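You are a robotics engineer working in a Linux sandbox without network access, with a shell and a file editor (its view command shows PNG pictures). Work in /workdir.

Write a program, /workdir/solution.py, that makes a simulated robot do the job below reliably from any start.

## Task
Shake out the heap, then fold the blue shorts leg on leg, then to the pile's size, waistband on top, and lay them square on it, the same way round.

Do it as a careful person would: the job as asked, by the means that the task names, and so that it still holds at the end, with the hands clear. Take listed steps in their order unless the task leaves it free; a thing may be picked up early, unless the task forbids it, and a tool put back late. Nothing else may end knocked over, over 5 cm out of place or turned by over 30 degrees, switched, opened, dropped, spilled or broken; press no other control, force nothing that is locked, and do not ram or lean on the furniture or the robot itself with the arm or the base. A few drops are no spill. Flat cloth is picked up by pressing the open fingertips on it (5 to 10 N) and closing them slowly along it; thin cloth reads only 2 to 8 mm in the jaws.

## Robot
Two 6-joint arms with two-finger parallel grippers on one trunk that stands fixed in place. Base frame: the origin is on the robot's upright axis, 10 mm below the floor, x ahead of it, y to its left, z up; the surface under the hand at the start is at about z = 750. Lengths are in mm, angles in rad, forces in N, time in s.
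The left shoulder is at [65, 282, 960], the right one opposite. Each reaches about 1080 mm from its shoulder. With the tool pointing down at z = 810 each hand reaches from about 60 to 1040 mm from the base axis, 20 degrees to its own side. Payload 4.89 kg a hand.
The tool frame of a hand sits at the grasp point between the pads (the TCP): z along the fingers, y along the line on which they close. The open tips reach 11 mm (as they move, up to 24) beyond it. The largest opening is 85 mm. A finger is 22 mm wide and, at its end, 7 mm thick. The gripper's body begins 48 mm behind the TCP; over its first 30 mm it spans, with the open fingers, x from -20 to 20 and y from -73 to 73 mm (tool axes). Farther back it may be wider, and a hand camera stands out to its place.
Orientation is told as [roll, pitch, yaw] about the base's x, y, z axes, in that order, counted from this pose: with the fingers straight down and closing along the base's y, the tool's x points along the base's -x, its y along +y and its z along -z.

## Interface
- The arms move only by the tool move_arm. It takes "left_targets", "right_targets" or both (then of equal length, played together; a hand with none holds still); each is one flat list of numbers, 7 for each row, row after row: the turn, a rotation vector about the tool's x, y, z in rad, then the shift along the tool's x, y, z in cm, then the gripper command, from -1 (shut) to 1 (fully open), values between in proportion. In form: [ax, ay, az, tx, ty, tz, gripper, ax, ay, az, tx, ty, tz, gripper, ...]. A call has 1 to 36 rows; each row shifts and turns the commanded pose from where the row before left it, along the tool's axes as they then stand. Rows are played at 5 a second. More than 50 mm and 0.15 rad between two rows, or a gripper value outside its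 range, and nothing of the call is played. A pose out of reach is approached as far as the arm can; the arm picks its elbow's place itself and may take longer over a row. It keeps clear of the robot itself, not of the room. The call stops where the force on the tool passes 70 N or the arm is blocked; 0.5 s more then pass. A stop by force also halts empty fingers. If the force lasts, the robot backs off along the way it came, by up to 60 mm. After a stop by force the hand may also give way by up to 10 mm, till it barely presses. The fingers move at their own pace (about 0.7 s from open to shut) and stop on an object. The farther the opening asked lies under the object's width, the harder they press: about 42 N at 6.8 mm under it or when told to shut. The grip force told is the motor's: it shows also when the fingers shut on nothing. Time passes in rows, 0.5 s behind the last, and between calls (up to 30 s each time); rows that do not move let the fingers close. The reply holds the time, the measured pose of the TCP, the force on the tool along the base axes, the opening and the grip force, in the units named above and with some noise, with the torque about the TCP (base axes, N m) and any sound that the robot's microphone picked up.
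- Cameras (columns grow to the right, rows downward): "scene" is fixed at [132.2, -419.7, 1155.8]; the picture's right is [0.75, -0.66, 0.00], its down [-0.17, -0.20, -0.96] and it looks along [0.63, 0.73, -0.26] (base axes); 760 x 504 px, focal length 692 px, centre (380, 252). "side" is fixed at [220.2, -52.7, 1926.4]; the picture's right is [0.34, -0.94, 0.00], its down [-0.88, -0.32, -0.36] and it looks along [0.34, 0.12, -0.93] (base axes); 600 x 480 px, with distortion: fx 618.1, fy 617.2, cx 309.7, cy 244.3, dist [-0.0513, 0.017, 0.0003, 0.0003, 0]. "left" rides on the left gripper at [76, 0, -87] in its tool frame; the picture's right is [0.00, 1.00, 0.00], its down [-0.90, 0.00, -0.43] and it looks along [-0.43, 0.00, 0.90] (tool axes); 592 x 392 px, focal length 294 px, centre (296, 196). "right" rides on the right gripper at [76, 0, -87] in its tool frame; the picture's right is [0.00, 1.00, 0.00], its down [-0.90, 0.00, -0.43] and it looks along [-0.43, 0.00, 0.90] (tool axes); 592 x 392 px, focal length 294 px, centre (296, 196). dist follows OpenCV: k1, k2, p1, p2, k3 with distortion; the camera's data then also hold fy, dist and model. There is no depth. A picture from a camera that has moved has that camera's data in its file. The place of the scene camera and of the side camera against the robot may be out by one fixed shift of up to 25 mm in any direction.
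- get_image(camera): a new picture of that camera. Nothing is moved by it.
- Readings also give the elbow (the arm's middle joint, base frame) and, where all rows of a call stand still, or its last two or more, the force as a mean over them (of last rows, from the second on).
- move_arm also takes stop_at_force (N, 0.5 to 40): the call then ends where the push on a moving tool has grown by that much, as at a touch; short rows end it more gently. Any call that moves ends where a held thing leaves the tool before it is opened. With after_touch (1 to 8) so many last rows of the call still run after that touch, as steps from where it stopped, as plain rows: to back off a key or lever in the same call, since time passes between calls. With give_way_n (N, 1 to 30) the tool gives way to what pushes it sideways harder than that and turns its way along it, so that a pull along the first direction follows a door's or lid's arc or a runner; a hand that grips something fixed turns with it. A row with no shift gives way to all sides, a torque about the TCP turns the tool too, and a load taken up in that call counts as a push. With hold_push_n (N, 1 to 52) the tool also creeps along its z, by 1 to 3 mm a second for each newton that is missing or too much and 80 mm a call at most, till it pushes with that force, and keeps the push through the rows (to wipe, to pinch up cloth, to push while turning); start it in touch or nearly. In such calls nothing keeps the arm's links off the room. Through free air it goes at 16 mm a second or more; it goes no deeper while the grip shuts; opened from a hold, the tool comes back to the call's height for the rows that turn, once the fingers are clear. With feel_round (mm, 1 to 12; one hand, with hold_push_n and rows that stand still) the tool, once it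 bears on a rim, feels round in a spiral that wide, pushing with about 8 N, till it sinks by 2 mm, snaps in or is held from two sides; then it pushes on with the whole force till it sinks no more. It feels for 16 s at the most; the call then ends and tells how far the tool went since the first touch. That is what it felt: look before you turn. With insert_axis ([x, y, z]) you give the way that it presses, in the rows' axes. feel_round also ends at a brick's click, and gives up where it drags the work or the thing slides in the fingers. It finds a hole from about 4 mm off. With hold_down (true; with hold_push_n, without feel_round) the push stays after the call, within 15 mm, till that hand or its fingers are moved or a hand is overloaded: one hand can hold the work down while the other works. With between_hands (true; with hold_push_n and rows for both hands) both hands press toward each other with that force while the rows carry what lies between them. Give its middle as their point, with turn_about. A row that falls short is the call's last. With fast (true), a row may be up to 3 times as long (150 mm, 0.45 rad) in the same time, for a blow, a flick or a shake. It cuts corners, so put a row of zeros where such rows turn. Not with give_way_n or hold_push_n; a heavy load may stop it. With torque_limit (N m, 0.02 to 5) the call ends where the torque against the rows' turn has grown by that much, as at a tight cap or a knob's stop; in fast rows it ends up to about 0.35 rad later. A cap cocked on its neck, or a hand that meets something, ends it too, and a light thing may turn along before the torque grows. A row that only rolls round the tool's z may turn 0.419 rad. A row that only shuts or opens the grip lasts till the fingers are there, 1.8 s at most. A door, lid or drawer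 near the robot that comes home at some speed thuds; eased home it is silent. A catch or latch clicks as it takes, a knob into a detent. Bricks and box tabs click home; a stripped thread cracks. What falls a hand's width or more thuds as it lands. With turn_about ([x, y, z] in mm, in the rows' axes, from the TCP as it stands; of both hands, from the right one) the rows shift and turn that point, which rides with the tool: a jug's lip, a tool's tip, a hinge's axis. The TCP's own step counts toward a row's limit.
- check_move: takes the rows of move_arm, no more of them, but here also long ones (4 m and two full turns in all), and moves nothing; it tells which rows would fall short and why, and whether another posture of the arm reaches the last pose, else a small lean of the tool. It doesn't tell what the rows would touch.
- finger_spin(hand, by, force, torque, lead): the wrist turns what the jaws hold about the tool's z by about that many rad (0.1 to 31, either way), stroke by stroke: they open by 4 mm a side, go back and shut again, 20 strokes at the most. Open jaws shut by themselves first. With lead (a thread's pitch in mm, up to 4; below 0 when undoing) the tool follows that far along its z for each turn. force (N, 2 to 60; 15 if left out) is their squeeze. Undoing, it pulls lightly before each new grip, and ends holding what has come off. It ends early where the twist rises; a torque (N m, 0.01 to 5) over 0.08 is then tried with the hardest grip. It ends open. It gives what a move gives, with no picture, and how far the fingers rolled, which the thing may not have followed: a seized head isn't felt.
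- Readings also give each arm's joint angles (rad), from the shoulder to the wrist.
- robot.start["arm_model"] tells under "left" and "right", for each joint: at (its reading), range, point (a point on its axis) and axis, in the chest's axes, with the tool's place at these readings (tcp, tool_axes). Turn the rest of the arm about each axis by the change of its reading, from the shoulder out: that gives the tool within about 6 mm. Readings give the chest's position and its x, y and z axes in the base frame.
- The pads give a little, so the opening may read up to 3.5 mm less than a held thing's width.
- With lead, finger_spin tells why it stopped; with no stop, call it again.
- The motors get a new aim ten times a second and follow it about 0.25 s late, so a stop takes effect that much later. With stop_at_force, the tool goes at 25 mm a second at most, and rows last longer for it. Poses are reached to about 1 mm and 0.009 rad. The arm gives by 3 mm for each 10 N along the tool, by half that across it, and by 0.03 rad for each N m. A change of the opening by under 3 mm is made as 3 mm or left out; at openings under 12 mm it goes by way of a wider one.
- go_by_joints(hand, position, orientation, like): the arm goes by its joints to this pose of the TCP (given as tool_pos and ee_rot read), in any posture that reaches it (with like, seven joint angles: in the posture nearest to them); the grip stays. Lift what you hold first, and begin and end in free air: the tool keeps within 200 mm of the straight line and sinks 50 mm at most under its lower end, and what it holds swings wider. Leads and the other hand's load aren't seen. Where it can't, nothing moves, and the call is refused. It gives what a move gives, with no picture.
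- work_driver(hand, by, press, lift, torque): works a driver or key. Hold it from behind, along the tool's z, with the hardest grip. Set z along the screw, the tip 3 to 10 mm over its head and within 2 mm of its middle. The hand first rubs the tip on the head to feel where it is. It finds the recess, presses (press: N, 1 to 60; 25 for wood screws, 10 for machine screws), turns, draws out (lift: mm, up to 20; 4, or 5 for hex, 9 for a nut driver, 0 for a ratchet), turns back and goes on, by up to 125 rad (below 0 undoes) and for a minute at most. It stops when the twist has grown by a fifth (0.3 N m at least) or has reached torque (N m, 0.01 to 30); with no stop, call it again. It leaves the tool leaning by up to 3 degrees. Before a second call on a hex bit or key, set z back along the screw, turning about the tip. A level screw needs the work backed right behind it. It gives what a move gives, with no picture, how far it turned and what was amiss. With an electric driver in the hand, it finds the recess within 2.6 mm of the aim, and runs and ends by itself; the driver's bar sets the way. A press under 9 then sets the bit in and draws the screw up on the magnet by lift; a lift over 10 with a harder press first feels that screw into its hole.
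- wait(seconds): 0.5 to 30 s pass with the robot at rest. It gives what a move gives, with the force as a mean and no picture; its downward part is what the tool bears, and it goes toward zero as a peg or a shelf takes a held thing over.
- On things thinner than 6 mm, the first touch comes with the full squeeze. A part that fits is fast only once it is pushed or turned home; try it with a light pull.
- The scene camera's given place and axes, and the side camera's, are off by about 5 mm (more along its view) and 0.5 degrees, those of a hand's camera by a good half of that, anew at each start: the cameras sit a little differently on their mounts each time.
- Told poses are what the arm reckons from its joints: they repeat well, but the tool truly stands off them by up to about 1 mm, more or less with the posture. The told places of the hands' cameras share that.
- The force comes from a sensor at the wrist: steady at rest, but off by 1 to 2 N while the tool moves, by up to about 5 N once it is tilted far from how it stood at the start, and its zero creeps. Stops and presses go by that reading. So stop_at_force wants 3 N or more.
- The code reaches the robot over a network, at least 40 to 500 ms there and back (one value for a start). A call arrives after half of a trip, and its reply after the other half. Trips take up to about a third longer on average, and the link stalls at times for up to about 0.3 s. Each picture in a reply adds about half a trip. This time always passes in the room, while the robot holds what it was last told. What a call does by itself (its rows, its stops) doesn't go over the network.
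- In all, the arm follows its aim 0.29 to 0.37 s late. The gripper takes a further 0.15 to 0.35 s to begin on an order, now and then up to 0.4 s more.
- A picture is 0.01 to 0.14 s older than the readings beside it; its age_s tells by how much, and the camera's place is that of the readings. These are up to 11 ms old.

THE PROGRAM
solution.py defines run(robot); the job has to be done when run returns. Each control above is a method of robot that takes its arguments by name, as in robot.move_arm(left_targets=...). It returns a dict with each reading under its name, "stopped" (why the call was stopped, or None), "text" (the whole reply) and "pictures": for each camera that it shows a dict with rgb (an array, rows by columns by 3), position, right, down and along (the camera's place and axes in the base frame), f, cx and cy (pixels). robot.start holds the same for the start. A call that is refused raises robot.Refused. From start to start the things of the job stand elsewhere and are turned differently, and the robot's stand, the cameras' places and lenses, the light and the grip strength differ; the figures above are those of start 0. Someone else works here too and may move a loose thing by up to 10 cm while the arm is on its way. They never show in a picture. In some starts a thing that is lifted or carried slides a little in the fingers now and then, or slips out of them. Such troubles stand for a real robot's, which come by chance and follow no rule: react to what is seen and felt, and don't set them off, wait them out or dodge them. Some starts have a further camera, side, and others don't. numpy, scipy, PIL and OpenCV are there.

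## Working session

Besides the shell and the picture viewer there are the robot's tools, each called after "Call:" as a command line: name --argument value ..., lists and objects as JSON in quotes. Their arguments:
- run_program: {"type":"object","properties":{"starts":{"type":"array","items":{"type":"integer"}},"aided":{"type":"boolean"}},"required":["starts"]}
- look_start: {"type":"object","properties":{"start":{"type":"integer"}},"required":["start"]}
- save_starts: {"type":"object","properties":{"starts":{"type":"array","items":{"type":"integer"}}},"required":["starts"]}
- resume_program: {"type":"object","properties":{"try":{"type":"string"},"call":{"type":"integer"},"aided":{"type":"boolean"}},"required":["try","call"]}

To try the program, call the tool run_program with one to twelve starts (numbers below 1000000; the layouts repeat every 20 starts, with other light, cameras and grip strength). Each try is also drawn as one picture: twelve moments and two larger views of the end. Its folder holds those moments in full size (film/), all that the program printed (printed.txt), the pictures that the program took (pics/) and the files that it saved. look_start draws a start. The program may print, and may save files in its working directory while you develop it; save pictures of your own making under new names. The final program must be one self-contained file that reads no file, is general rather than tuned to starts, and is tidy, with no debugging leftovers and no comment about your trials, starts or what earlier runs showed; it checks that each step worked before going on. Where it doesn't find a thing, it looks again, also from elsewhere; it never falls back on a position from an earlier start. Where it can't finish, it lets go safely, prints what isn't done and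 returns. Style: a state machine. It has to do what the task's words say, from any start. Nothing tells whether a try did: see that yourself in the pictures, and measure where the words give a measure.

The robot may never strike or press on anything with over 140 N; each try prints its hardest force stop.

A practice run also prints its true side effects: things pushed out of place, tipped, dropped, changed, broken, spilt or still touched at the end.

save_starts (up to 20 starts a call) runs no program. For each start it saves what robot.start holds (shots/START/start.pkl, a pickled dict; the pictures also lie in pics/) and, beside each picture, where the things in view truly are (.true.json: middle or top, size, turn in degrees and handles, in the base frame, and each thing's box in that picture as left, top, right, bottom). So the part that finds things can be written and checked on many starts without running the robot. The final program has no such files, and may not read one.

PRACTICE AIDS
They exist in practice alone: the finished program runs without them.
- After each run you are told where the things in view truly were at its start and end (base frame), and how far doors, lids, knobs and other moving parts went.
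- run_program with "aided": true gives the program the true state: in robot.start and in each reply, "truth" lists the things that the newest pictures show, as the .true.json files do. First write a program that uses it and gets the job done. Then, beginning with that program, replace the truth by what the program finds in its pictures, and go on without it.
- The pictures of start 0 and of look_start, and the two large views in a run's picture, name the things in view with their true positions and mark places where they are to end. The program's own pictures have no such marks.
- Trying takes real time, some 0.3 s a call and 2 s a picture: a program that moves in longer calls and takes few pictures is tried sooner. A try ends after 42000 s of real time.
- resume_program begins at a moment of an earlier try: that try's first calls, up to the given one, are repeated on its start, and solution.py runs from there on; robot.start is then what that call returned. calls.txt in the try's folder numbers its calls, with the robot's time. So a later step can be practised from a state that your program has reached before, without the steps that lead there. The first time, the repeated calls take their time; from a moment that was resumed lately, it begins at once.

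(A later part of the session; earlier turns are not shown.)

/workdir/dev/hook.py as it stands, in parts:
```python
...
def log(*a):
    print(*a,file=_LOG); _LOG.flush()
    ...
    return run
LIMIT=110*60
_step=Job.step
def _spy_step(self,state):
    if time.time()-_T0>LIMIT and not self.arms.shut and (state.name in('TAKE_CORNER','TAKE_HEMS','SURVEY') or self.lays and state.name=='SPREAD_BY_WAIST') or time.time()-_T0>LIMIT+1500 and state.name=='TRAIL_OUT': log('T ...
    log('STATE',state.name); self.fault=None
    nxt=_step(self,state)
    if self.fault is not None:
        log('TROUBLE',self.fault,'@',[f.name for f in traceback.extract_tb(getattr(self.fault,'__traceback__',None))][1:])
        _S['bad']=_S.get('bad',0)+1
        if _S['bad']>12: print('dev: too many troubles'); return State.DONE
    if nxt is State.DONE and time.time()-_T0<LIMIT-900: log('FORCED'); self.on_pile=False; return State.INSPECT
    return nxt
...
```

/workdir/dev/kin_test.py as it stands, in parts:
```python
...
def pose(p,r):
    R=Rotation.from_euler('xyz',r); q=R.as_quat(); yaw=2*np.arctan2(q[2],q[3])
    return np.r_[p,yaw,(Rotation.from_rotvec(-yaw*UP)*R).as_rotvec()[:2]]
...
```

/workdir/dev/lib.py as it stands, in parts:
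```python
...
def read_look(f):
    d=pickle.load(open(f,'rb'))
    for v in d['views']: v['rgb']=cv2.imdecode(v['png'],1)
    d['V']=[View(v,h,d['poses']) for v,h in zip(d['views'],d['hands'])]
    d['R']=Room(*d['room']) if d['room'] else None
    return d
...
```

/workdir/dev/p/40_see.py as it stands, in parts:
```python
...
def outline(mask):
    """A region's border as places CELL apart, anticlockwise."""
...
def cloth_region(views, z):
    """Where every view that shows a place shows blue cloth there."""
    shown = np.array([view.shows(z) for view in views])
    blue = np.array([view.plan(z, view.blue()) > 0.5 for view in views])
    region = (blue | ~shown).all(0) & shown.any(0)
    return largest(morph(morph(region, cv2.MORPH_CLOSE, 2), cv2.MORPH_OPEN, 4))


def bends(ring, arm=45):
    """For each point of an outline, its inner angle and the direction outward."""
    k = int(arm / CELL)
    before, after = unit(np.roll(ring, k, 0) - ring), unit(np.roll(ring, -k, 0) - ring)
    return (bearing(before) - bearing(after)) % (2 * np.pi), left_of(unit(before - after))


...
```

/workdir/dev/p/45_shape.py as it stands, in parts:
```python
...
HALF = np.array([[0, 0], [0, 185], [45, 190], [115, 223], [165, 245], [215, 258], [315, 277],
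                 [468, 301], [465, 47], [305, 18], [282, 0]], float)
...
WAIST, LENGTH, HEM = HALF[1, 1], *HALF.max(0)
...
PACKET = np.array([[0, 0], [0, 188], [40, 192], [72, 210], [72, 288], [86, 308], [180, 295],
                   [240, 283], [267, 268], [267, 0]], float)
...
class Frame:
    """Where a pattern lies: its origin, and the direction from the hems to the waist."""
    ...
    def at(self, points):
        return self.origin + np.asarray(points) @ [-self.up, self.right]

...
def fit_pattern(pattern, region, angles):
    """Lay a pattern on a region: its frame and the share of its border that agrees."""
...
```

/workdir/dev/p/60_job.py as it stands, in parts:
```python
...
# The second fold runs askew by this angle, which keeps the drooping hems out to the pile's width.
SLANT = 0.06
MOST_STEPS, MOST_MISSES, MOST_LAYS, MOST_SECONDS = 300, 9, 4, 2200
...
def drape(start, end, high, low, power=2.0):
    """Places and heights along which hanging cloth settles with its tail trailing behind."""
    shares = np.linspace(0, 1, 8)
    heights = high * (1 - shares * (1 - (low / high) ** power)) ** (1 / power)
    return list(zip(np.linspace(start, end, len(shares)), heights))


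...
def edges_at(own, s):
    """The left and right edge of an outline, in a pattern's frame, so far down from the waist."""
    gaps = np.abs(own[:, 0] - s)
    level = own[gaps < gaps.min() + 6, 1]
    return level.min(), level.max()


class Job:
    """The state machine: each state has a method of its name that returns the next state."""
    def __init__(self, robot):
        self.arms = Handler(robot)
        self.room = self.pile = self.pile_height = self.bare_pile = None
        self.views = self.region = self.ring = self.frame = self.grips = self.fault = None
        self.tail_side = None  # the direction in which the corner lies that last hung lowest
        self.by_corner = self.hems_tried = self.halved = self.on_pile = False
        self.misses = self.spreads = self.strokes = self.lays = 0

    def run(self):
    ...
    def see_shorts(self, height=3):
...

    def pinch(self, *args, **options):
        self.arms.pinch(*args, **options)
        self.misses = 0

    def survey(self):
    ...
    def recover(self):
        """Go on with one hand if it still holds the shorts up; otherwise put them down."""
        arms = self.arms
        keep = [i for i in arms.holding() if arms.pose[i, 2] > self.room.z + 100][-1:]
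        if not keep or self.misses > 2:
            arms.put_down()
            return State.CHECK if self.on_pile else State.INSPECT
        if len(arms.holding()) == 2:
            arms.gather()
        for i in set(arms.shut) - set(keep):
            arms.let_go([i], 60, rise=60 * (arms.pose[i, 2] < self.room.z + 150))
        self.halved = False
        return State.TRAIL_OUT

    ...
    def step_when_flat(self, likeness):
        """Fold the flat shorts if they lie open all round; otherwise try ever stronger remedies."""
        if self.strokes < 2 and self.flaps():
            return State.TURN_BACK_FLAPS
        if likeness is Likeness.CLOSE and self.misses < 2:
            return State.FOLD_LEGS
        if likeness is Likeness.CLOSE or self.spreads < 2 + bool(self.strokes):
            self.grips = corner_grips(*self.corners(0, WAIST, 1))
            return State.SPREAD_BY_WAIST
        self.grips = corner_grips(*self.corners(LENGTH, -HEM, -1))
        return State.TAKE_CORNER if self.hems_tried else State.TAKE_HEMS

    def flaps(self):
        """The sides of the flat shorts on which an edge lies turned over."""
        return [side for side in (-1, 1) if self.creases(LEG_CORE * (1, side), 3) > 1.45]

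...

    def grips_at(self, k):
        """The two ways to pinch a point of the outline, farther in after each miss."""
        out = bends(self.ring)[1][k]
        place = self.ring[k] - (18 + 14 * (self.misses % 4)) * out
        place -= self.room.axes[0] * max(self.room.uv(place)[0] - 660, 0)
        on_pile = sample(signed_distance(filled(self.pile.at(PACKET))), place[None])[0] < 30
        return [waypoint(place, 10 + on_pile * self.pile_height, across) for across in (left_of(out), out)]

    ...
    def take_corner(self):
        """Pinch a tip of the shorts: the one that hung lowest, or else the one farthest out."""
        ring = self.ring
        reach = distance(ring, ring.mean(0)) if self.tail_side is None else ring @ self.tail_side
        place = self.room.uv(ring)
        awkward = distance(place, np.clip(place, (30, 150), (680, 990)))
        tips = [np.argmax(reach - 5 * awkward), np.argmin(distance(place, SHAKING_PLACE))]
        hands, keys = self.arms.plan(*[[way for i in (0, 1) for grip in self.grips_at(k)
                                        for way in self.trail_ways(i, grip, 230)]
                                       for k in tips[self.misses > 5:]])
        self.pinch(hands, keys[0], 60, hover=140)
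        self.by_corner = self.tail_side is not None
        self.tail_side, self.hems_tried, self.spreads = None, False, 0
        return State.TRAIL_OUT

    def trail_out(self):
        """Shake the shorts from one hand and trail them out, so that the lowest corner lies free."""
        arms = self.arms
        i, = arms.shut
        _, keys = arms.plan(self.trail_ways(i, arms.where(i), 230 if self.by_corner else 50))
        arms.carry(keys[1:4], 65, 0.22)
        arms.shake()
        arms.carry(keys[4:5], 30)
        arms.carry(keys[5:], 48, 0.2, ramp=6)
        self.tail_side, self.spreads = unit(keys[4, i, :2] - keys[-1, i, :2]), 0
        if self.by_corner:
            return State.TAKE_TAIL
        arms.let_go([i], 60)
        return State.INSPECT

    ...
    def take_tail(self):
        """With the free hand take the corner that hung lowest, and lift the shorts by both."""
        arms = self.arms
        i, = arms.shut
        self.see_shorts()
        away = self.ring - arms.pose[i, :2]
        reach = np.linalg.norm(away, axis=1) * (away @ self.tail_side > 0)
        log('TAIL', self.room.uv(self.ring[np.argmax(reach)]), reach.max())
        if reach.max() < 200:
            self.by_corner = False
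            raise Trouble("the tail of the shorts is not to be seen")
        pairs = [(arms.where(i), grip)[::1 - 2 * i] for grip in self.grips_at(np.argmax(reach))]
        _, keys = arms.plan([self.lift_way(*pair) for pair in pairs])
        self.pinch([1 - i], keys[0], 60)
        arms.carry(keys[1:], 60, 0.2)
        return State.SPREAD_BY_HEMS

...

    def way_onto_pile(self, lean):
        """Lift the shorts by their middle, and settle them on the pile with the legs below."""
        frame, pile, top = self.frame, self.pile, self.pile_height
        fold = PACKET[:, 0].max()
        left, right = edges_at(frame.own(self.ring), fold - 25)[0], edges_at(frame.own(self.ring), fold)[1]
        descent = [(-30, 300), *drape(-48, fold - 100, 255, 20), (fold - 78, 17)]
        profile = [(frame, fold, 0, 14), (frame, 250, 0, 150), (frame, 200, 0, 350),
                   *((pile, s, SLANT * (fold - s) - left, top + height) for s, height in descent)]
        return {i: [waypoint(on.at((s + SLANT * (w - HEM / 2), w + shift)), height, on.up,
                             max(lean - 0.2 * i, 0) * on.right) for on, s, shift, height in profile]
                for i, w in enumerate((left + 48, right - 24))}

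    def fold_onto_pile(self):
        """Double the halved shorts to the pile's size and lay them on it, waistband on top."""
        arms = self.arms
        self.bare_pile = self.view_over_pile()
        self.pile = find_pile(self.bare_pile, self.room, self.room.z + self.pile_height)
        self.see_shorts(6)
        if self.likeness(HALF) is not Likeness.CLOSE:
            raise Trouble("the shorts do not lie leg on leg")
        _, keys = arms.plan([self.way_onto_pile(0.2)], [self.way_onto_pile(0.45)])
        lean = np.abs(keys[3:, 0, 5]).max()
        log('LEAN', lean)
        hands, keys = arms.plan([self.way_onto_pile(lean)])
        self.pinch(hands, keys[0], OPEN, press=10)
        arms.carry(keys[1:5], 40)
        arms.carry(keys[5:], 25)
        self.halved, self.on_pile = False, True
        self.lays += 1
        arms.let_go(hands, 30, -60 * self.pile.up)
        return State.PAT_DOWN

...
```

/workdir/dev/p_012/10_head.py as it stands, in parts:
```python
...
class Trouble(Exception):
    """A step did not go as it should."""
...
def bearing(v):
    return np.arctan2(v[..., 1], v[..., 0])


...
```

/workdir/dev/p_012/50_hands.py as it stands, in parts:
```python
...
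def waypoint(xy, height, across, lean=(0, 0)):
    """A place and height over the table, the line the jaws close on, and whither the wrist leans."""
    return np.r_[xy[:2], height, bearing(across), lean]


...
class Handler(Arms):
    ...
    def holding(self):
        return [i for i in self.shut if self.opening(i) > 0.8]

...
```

View /workdir/v/a.png

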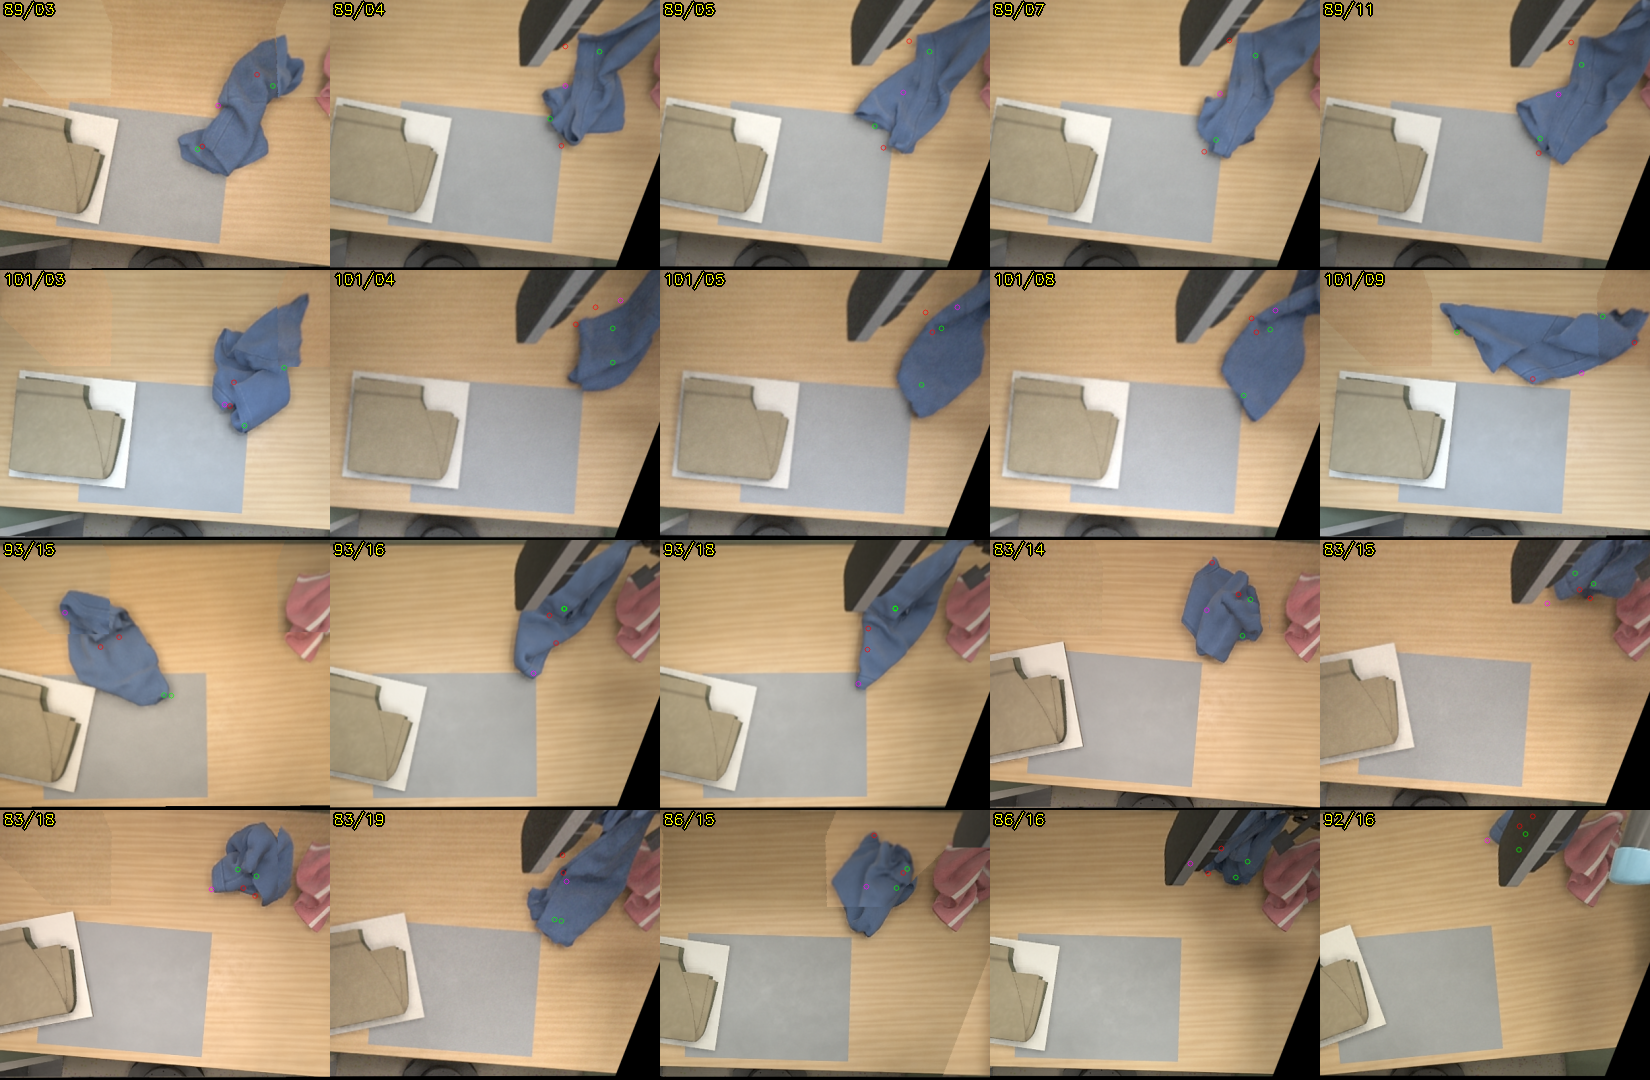

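```bash
cd /workdir/dev; r=../runs/013_start; python3 flats.py ../v/a.png 4 400 ${r}99/look{06,07,08,09}.pkl ${r}88/look{10,11,13,14}.pkl ${r}115/look{17,18}.pkl ${r}93/look07.pkl ${r}86/look07.pkl
```

```text
(no output)
```

View /workdir/v/a.png

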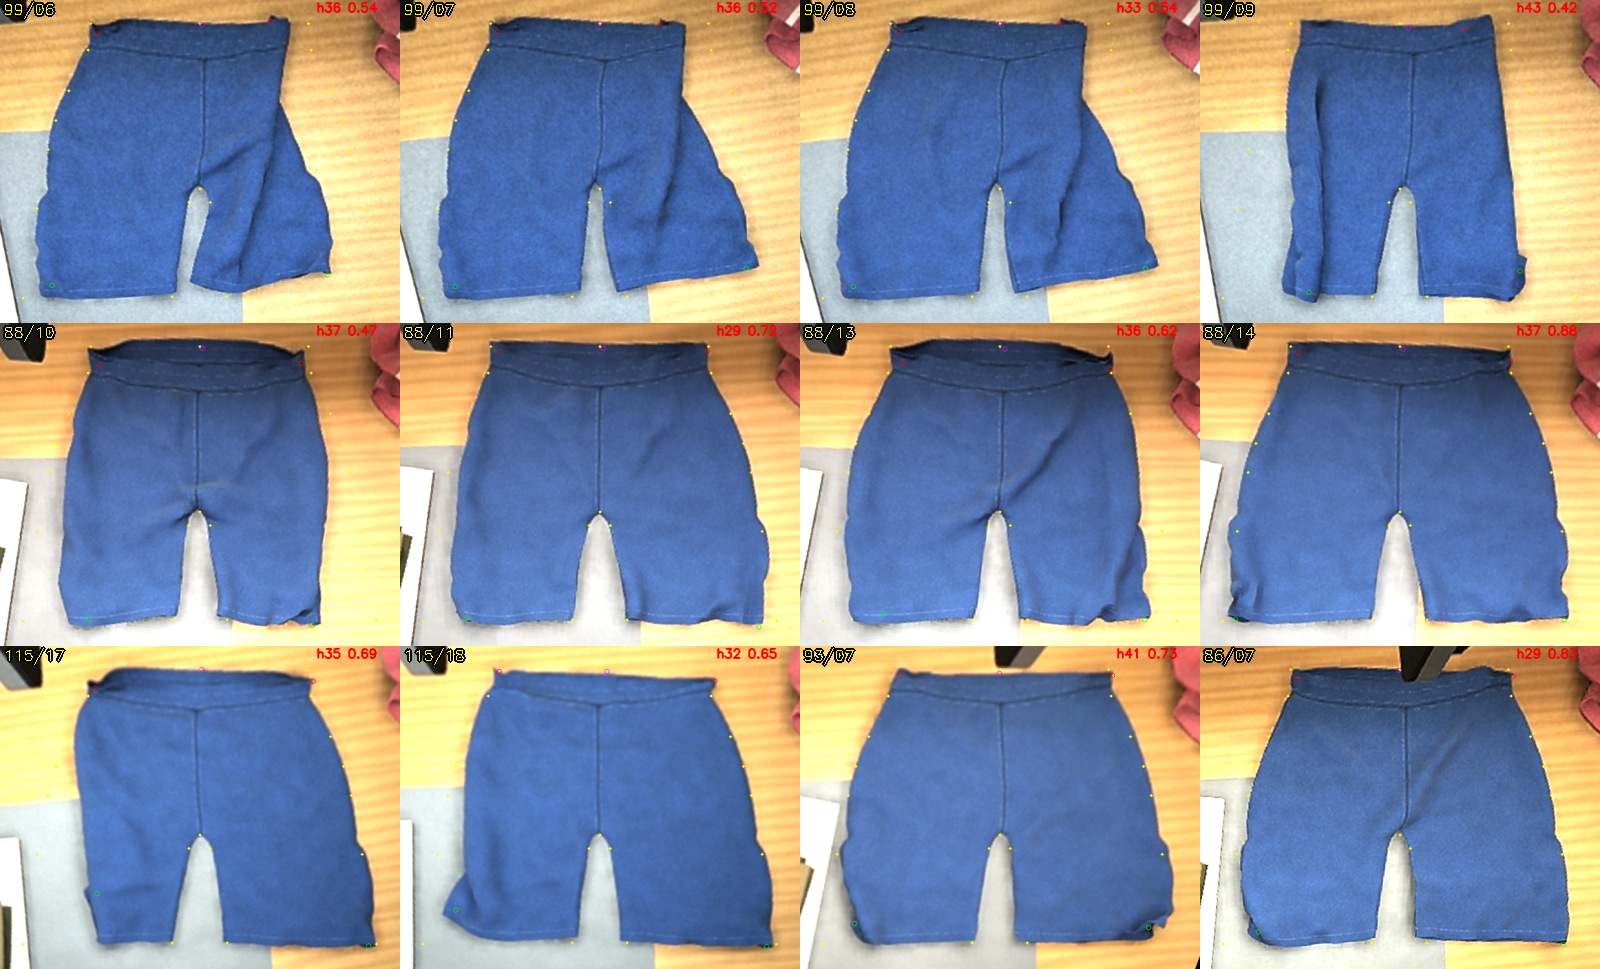

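```bash
cd /workdir/dev; cp -r p p_013; python3 - <<'E'
s=open('p/60_job.py').read()
def rep(a,b):
    global s
    assert s.count(a)==1,(s.count(a),a)
    s=s.replace(a,b)
rep("""        self.misses = self.spreads = self.strokes = self.lays = 0
""","""        self.misses = self.spreads = self.strokes = self.lays = self.last_hand = 0
""")
rep("""    def pinch(self, *args, **options):
        self.arms.pinch(*args, **options)
        self.misses = 0
""","""    def pinch(self, hands, *args, **options):
        self.arms.pinch(hands, *args, **options)
        self.misses, self.last_hand = 0, min(hands, key=self.arms.opening)
""")
rep('''"""Go on with one hand if it still holds the shorts up; otherwise put them down."""''','''"""Go on with the newest grip that still holds the shorts up; otherwise put them down."""''')
rep("""        keep = [i for i in arms.holding() if arms.pose[i, 2] > self.room.z + 100][-1:]
""","""        keep = [i for i in (self.last_hand, 1 - self.last_hand)
                if i in arms.holding() and arms.pose[i, 2] > self.room.z + 100][:1]
""")
rep("if self.strokes < 2 and self.flaps():","if not self.strokes and self.flaps():")
rep('''    def grips_at(self, k):
        """The two ways to pinch a point of the outline, farther in after each miss."""
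        out = bends(self.ring)[1][k]
        place = self.ring[k] - (18 + 14 * (self.misses % 4)) * out
''','''    def bite(self):
        """How far in and how wide to pinch a tip: little, for one layer, and more after each miss."""
        return np.array(BITE[0]) + 13 * (self.misses % 4)

    def grips_at(self, k):
        """The two ways to pinch a point of the outline."""
        out = bends(self.ring)[1][k]
        place = self.ring[k] - self.bite()[0] * out
''')
rep("self.pinch(hands, keys[0], 60, hover=140)","self.pinch(hands, keys[0], self.bite()[1], hover=140)")
rep("self.pinch([1 - i], keys[0], 60)","self.pinch([1 - i], keys[0], self.bite()[1])")
rep("""        i, = arms.shut
        self.see_shorts()
""","""        i, = arms.shut
        self.by_corner = False
        self.see_shorts()
""")
rep("""            self.by_corner = False
            raise Trouble("the tail of the shorts is not to be seen")
""","""            raise Trouble("the tail of the shorts is not to be seen")
        self.by_corner = True
""")
rep("""        left, right = edges_at(frame.own(self.ring), fold - 25)[0], edges_at(frame.own(self.ring), fold)[1]
""","""        own = frame.own(self.ring)
        left, right = edges_at(own, fold - 25)[0], edges_at(own, fold)[1]
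        slant = SLANT + np.clip((edges_at(own, 30)[0] - left) / (fold - 55), -0.02, 0.06)
""")
rep("""        profile = [(frame, fold, 0, 14), (frame, 250, 0, 150), (frame, 200, 0, 350),
                   *((pile, s, SLANT * (fold - s) - left, top + height) for s, height in descent)]
        return {i: [waypoint(on.at((s + SLANT * (w - HEM / 2), w + shift)), height, on.up,
                             max(lean - 0.2 * i, 0) * on.right) for on, s, shift, height in profile]
                for i, w in enumerate((left + 48, right - 24))}
""","""XX""")
a=s.index("    def way_onto_pile"); b=s.index("    def fold_onto_pile")
s=s[:a]+'''    def way_onto_pile(self, lean):
        """Lift the shorts by their middle, and settle them on the pile with the legs below."""
        fold, own = PACKET[:, 0].max(), self.frame.own(self.ring)
        waist, crotch = self.frame.at([(s, edges_at(own, s)[0]) for s in (30, fold - 25)])
        lying = Frame(*crotch - 19 * self.frame.up, bearing(waist - crotch) - SLANT)
        laid = Frame(*self.pile.at((fold - 9, 0)), self.pile.angle - SLANT - 0.015)
        width = edges_at(lying.own(self.ring), 0)[1]
        descent = [(-297, 300), *drape(-315, -100, 255, 20), (-78, 17)]
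        profile = [(lying, 0, 14), (lying, -17, 150), (lying, -67, 350),
                   *((laid, s, self.pile_height + height) for s, height in descent)]
        return {i: [waypoint(on.at((s, w)), height, on.up, max(lean - 0.2 * i, 0) * on.right)
                    for on, s, height in profile] for i, w in enumerate((48, width - 24))}

'''+s[b:]
rep("SLANT = 0.06","SLANT = 0.045")
rep("        self.on_pile = False\n","        self.on_pile, self.tail_side = False, self.pile.up + self.pile.right / 3\n")
open('p/60_job.py','w').write(s)
s=open('hook.py').read()
s=s.replace("LIMIT=110*60","LIMIT=100*60; BITE=[0]").replace("    log('STATE',state.name);","    BITE[0]=((6,26),(10,38))[int(self.arms.robot.start['left_tool_pos'][0]*10+.5)%2]; log('STATE',state.name,BITE[0][1]);")
open('hook.py','w').write(s)
E
echo "BITE=[(8,30)]" >> lib.py
cat > t22.py <<'E'
from lib import *
import fake,types
old={}
for f in sorted(glob.glob('/workdir/dev/p_013/*.py')): exec(open(f).read(),old)
for st,n in ((111,18),(83,11),(86,12),(93,12),(92,12)):
    d=read_look('../runs/013_start%d/look%02d.pkl'%(st,n)); R=d['R']; m=cloth_region(d['V'],R.z+6); F,_=fit_pattern(HALF,m,[R.yaw]); P=Frame(500,400,.1)
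    J=types.SimpleNamespace(frame=F,ring=outline(m),pile=P,pile_height=41)
    for fn in (old['Job'].way_onto_pile,Job.way_onto_pile):
        w=fn(J,.2); print(st,*[F.own(w[i][0][:2]).round() for i in (0,1)],*[P.own(w[i][k][:2]).round() for k in (4,-1) for i in (0,1)])
E
python3 t22.py
```

```text
111 [260.  37.] [273. 243.] [-55.  67.] [-42. 273.] [182.  53.] [195. 259.]
111 [268.  37.] [298. 258.] [-54.  67.] [-40. 289.] [183.  53.] [196. 275.]
83 [261.  53.] [272. 240.] [-54.  67.] [-43. 254.] [183.  53.] [194. 239.]
83 [263.  53.] [269. 241.] [-54.  67.] [-42. 254.] [183.  53.] [194. 240.]
86 [261.  46.] [273. 244.] [-54.  67.] [-42. 265.] [183.  53.] [195. 251.]
86 [266.  46.] [291. 258.] [-54.  67.] [-41. 280.] [183.  53.] [196. 266.]
93 [261.  49.] [272. 240.] [-54.  67.] [-43. 258.] [183.  53.] [194. 243.]
93 [266.  49.] [289. 249.] [-54.  67.] [-41. 268.] [183.  53.] [195. 254.]
92 [261.  50.] [273. 246.] [-54.  67.] [-42. 263.] [183.  53.] [195. 248.]
92 [263.  50.] [273. 249.] [-54.  67.] [-42. 265.] [183.  53.] [195. 251.]
```

```bash
cd /workdir; ls; ls dev dev/p; wc -l dev/p/*.py dev/hook.py; cat dev/mk.sh
```

```text
dev
pics
runs
shots
solution.py
start0
v
dev:
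base0.py
brief.py
e1.py
e2.py
e3.py
e4.py
e5.py
fake.py
flats.py
grips.py
halves.py
hook.py
kin_test.py
lay.py
layouts.pkl
lib.py
looks.py
mk.sh
mont.py
p
p_010
p_012
p_013
packs.py
room0.py
room1.py
rooms.pkl
rooms.py
seq.py
t1.py
t10.py
t11.py
t12.py
t13.py
t14.py
t15.py
t16.py
t17.py
t18.py
t19.py
t2.py
t20.py
t21.py
t22.py
t3.py
t4.py
t5.py
t6.py
t7.py
t8.py
t9.py
tint.py
vis.py
zoom.py

dev/p:
10_head.py
20_room.py
30_arms.py
40_see.py
45_shape.py
50_hands.py
60_job.py
70_run.py
   54 dev/p/10_head.py
  146 dev/p/20_room.py
  111 dev/p/30_arms.py
  158 dev/p/40_see.py
  116 dev/p/45_shape.py
  202 dev/p/50_hands.py
  470 dev/p/60_job.py
    2 dev/p/70_run.py
   53 dev/hook.py
 1312 total
cd /workdir; cat dev/p/*.py dev/hook.py $(for e in "$@"; do echo dev/$e.py; done) > solution.py
```

```bash
cd /workdir/dev; cat p/10_head.py p/20_room.py p/30_arms.py
```

```text
"""Shake out a heap of blue shorts, fold them like the pile and lay them on it.

Lengths are in mm, angles in rad, forces in N.  Places are in the robot's base
frame, except (u, v): the depth from the table's front edge and the distance
from its left end.  A hand's pose is [x, y, z, yaw, side lean, forward lean], where
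(x, y, z) is the point at which the fingertips meet.
"""
import contextlib
import enum
import itertools

import cv2
import numpy as np
from scipy import ndimage, optimize
from scipy.spatial.transform import Rotation

HANDS = ("left", "right")
SIDE = {"left": 1.0, "right": -1.0}
OTHER = {"left": "right", "right": "left"}
UP = np.array([0.0, 0.0, 1.0])


class Trouble(Exception):
    """A step did not go as it should."""


def unit(v):
    return v / np.maximum(np.linalg.norm(v, axis=-1, keepdims=True), 1e-9)


def heading(angle):
    return np.array([np.cos(angle), np.sin(angle)])


def bearing(v):
    return np.arctan2(v[..., 1], v[..., 0])


def left_of(v):
    return np.stack([-v[..., 1], v[..., 0]], -1)


def turned(v, angle):
    return np.cos(angle) * v + np.sin(angle) * left_of(v)


def wrap(angle):
    return (angle + np.pi) % (2 * np.pi) - np.pi


def distance(a, b):
    return np.linalg.norm(np.asarray(a)[..., :2] - np.asarray(b)[..., :2], axis=-1)


# ------------------------------------------------------------ room and arms

class Room:
    """The alcove, placed by the table's front left corner, turn and height."""

    DEPTH = 800
    # Fixed furniture as (lowest, highest) corners in (u, v, height over the table).
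    SHELF = ((440, -500, 580), (1500, 2000, 2000))
    LETTER_BOXES = ((-110, 1155, 190), (475, 2000, 2000))

    def __init__(self, corner, yaw, z):
        self.corner, self.yaw, self.z = np.asarray(corner, float), yaw, z
        self.axes = np.array([heading(yaw), -left_of(heading(yaw))])

    def uv(self, xy):
        return (np.asarray(xy)[..., :2] - self.corner) @ self.axes.T

    def xy(self, u, v):
        return self.corner + np.stack([u, v], -1) @ self.axes

    def clearance(self, points):
        """How far points are from the walls, the shelf and the letter boxes."""
        p = np.concatenate([self.uv(points), points[..., 2:] - self.z], -1)
        gaps = [p[..., 1], self.DEPTH - p[..., 0]]
        for low, high in (self.SHELF, self.LETTER_BOXES):
            out = np.maximum(low - p, p - high)
            gaps.append(np.linalg.norm(np.maximum(out, 0), axis=-1) + np.minimum(out.max(-1), 0))
        return np.min(gaps, 0)


TOOL_DOWN = np.diag([-1.0, 1.0, -1.0])
TIP = 24.0
# Balls round the hand as (x, y, z, radius) in the tool's frame.
HAND_BALLS = np.array([
    [0, 0, -255, 45], [0, 0, -205, 42], [0, 0, -160, 42], [0, 0, -115, 42], [76, 0, -92, 27],
    [-45, 0, -100, 24], [0, 36, -60, 30], [0, -36, -60, 30], [0, 20, -8, 24], [0, -20, -8, 24]], float)
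# Balls along the upper arm, elbow, forearm, wrist motor and two wrist links: how many, how big.
LINK_BALLS = ((6, 56), (2, 60), (7, 44), (1, 44), (4, 44), (2, 44))
RADII = np.concatenate([np.full(n, r) for n, r in LINK_BALLS] + [HAND_BALLS[:, 3]])
UPPER_ARM, FOREARM, WRIST_OFFSET, WRIST_LINK, HAND_LENGTH = 425.0, 392.0, 134.0, 100.0, 242.0


def tool_axes(poses):
    """The tool's axes, as columns, at any array of poses."""
    flat = poses.reshape(-1, 6)
    lean = Rotation.from_rotvec(np.c_[flat[:, 4:], np.zeros(len(flat))])
    turn = Rotation.from_rotvec(flat[:, 3:4] * UP)
    return ((turn * lean).as_matrix() @ TOOL_DOWN).reshape(poses.shape[:-1] + (3, 3))


def grasp_point(poses):
    return poses[..., :3] - TIP * tool_axes(poses)[..., 2]


def arm_base(hand):
    return np.array([60.0, 420.0 * SIDE[hand], 960.0])


def arm_shape(hand, poses):
    """The centres of the arm's balls, elbow up, and how far the poses overtax its joints."""
    axes, base = tool_axes(poses), arm_base(hand)
    along = axes[..., 2]
    wrist3 = poses[..., :3] - (HAND_LENGTH + TIP) * along
    radius = distance(wrist3, base)
    swing = bearing(wrist3 - base) + SIDE[hand] * np.arcsin(WRIST_OFFSET / np.maximum(radius, 140))
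    out = np.stack([np.cos(swing), np.sin(swing), 0 * swing], -1)
    inward = SIDE[hand] * np.cross(out, UP)
    wrist2 = wrist3 - WRIST_LINK * SIDE[hand] * unit(np.cross(inward, along))
    wrist1 = wrist2 - WRIST_OFFSET * inward
    ahead, above = ((wrist1 - base) * out).sum(-1), wrist1[..., 2] - base[2]
    span = np.hypot(ahead, above)
    bend = (UPPER_ARM ** 2 + span ** 2 - FOREARM ** 2) / (2 * UPPER_ARM * span)
    rise = (np.arctan2(above, ahead) + np.arccos(np.clip(bend, -1, 1)))[..., None]
    elbow = base + UPPER_ARM * (np.cos(rise) * out + np.sin(rise) * UP)
    chain = [base + 138 * inward, elbow + 142 * inward, elbow + 12 * inward,
             wrist1 - 10 * inward, wrist1 - 42 * inward, wrist2, wrist3]
    balls = [a + (b - a) * i / n
             for a, b, (n, _) in zip(chain, chain[1:], LINK_BALLS) for i in range(n)]
    in_hand = poses[..., None, :3] + (HAND_BALLS[:, :3] - TIP * UP) @ np.swapaxes(axes, -1, -2)
    strain = np.stack([span - 780, 185 - span, 225 - radius,
                       300 * (np.abs((inward * along).sum(-1)) - 0.85),
                       150 * (np.abs(poses[..., 3] - swing) - 2.7)], -1)
    return np.concatenate([np.stack(balls, -2), in_hand], -2), strain


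def ball_gaps(a, b, radii_a, radii_b):
    square = (a * a).sum(-1)[..., None] + (b * b).sum(-1)[..., None, :] - 2 * a @ np.swapaxes(b, -1, -2)
    return (np.sqrt(np.maximum(square, 0)) - radii_b).min(-1) - radii_a


def crowding(room, poses):
    """By how much pairs of poses (..., 2, 6) cut into each safety margin."""
    balls, parts = [], []
    for i, hand in enumerate(HANDS):
        own, strain = arm_shape(hand, poses[..., i, :])
        balls.append(own)
        parts += [strain, 28 + RADII - room.clearance(own),
                  room.z + 45 + RADII[:-4] - own[..., :-4, 2],
                  30 - ball_gaps(own[..., -7:, :], own[..., :13, :], RADII[-7:], RADII[:13])]
    parts.append(36 - ball_gaps(*balls, RADII, RADII))
    return np.maximum(np.concatenate(parts, -1), 0)


TOLERATED = 13
PER_UNIT = np.array([1, 1, 1, 200, 200, 200.0])
MAX_BEND = np.array([400, 400, 400, 1.0, 1.35, 1.35])


def ease(room, poses, free):
    """Bend a path (rows, 2, 6) in its free entries till the arms have room.

    Returns the path and the deepest cut into a margin that is left.
    """
    free = np.broadcast_to(free, poses.shape)
    worst = crowding(room, poses).max()
    if worst < 2 or not free.any():
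        return poses, worst
    entries = np.argwhere(free.any(0))
    nudges = np.zeros((len(entries) + 1, 1, 2, 6))
    nudges[np.arange(len(entries)) + 1, 0, entries[:, 0], entries[:, 1]] = 0.05

    def bend_of(x):
        bend = np.zeros(poses.shape)
        bend[free] = x
        return bend

    def cost(x):
        bend = bend_of(x)
        cuts = (crowding(room, poses + (bend + nudges) / PER_UNIT) ** 2).sum(-1)
        steps = np.diff(bend, axis=0)
        slope = 0.01 * bend
        slope[1:] += 0.3 * steps
        slope[:-1] -= 0.3 * steps
        slope[:, entries[:, 0], entries[:, 1]] += (cuts[1:] - cuts[0]).T / 0.05
        return cuts[0].sum() + 0.005 * (bend ** 2).sum() + 0.15 * (steps ** 2).sum(), slope[free]

    high = np.broadcast_to(MAX_BEND * PER_UNIT, poses.shape)
    low = -high
    low[..., 2] = np.minimum(room.z + 130 - poses[..., 2], 0)
    found = optimize.minimize(cost, np.zeros(free.sum()), jac=True, method="L-BFGS-B",
                              bounds=np.c_[low[free], high[free]],
                              options={"maxiter": 40, "ftol": 1e-3})
    poses = poses + bend_of(found.x) / PER_UNIT
    return poses, crowding(room, poses).max()


OPEN = 85.0
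LEANS = np.array([0, 0, 0, 0, 1, 1], bool)


def tip_rise(opening):
    """How far the fingertips draw back as they open."""
    return 13.0 * (opening / OPEN) ** 2.3


def glide(keys, step, turn=0.12, ramp=2):
    """Rows through key poses, gathering speed over the first rows and easing out at the end."""
    keys = np.asarray(keys, float)
    change = np.diff(keys, axis=0)
    rows = np.maximum(np.linalg.norm(change[..., :3], axis=-1) / step,
                      np.linalg.norm(change[..., 3:], axis=-1) / turn).max(-1)
    at = np.r_[0, np.cumsum(rows + 1e-6)]
    pace = np.minimum(np.arange(1, at[-1] + ramp + 1) / ramp, 1)
    pace = np.r_[pace[:np.searchsorted(np.cumsum(pace), at[-1] - 0.5) + 1], 0.5]
    wanted = np.cumsum(pace) * at[-1] / pace.sum()
    columns = [np.interp(wanted, at, c) for c in keys.reshape(len(keys), -1).T]
    return np.array(columns).T.reshape(-1, 2, 6)


class Arms:
    """Moves both arms along absolute paths and keeps their latest readings."""

    def __init__(self, robot):
        self.robot, self.reading, self.room = robot, robot.start, None
        self.pose = np.array([self.measured(hand) for hand in HANDS])
        self.grip = np.array([0.0 if self.reading[hand + "_finger_force"] > 5
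                              else min(self.opening(i), OPEN) for i, hand in enumerate(HANDS)])

    def measured(self, hand):
        place = np.array(self.reading[hand + "_tool_pos"], float)
        turn = Rotation.from_euler("xyz", self.reading[hand + "_ee_rot"])
        swing = -SIDE[hand] * self.reading[hand + "_joint angles"][0]
        yaw = swing + wrap(2 * np.arctan2(*turn.as_quat()[2:]) - swing)
        return np.r_[place - TIP * turn.apply(UP), yaw, (Rotation.from_rotvec(-yaw * UP) * turn).as_rotvec()[:2]]

    def opening(self, i):
        return self.reading[HANDS[i] + "_opening"]

    @property
    def shut(self):
        """The hands that were told to hold on."""
        return [i for i in (0, 1) if self.grip[i] == 0]

    def force(self, i):
        return np.array(self.reading[HANDS[i] + "_contact_force"], float)

    def play(self, path, grips=None, hands=None, **options):
        """Run rows of poses and openings; returns why the robot stopped, if it did."""
        grips = np.broadcast_to(self.grip if grips is None else grips, (len(path), 2))
        if hands is None:
            hands = [i for i in (0, 1) if np.abs(path[:, i] - self.pose[i]).max() > 1e-3
                     or np.abs(grips[:, i] - self.grip[i]).max() > 0.5] or [0, 1]
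        for first in range(0, len(path), 36):
            poses = np.concatenate([self.pose[None], path[first:first + 36]])
            openings, targets = grips[first:first + 36], {}
            for i in hands:
                turns = Rotation.from_matrix(tool_axes(poses[:, i]))
                back = turns[:-1].inv()
                rows = np.c_[(back * turns[1:]).as_rotvec(),
                             back.apply(np.diff(grasp_point(poses[:, i]), axis=0)) / 10,
                             2 * openings[:, i] / OPEN - 1]
                targets[HANDS[i] + "_targets"] = rows.ravel().tolist()
                if (np.linalg.norm(rows[:, :6].reshape(-1, 2, 3), axis=-1) > (0.148, 4.95)).any():
                    options["fast"] = True
            self.reading = self.robot.move_arm(**targets, **options)
            stopped = self.reading["stopped"]
            self.pose, self.grip = poses[-1].copy(), openings[-1].astype(float)
            for i in hands:
                there = self.measured(HANDS[i])
                off = np.abs((there - self.pose[i]) * PER_UNIT).max()
                if stopped or "hold_push_n" in options or off > 3 + np.linalg.norm(self.force(i)):
                    self.pose[i] = there - np.r_[0.25 * self.force(i), 0, 0, 0]
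            if stopped:
                return stopped
        return None

    def route(self, goal):
        """A path of the empty hands to a pair of poses, bent round what is in the way."""
        best = None
        for lift in ((0, 0), (0, 150), (150, 0)):
            middle = (self.pose + goal) / 2
            middle[:, 2] += np.where(self.grip > 0, lift, 0)
            path = np.concatenate([self.pose[None], glide([self.pose, middle, goal], 65, 0.2)])
            free = np.ones(path.shape, bool)
            free[:, self.shut] = LEANS
            free[[0, -1]] = False
            path, _ = ease(self.room, path, free)
            path = glide(path, 75, 0.24)
            worst = crowding(self.room, glide(path, 25, 0.08)).max()
            if best is None or worst < best[1]:
                best = path, worst
            if worst < TOLERATED:
                break
        return best

    def travel(self, goal, grips=None):
        path, worst = self.route(goal)
        if worst > TOLERATED + 8:
            raise Trouble("there is no clear way for the arms")
        stopped = self.play(path, grips)
        if stopped:
            raise Trouble(stopped)

    def still(self, rows):
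        return np.repeat(self.pose[None], rows, 0)
```

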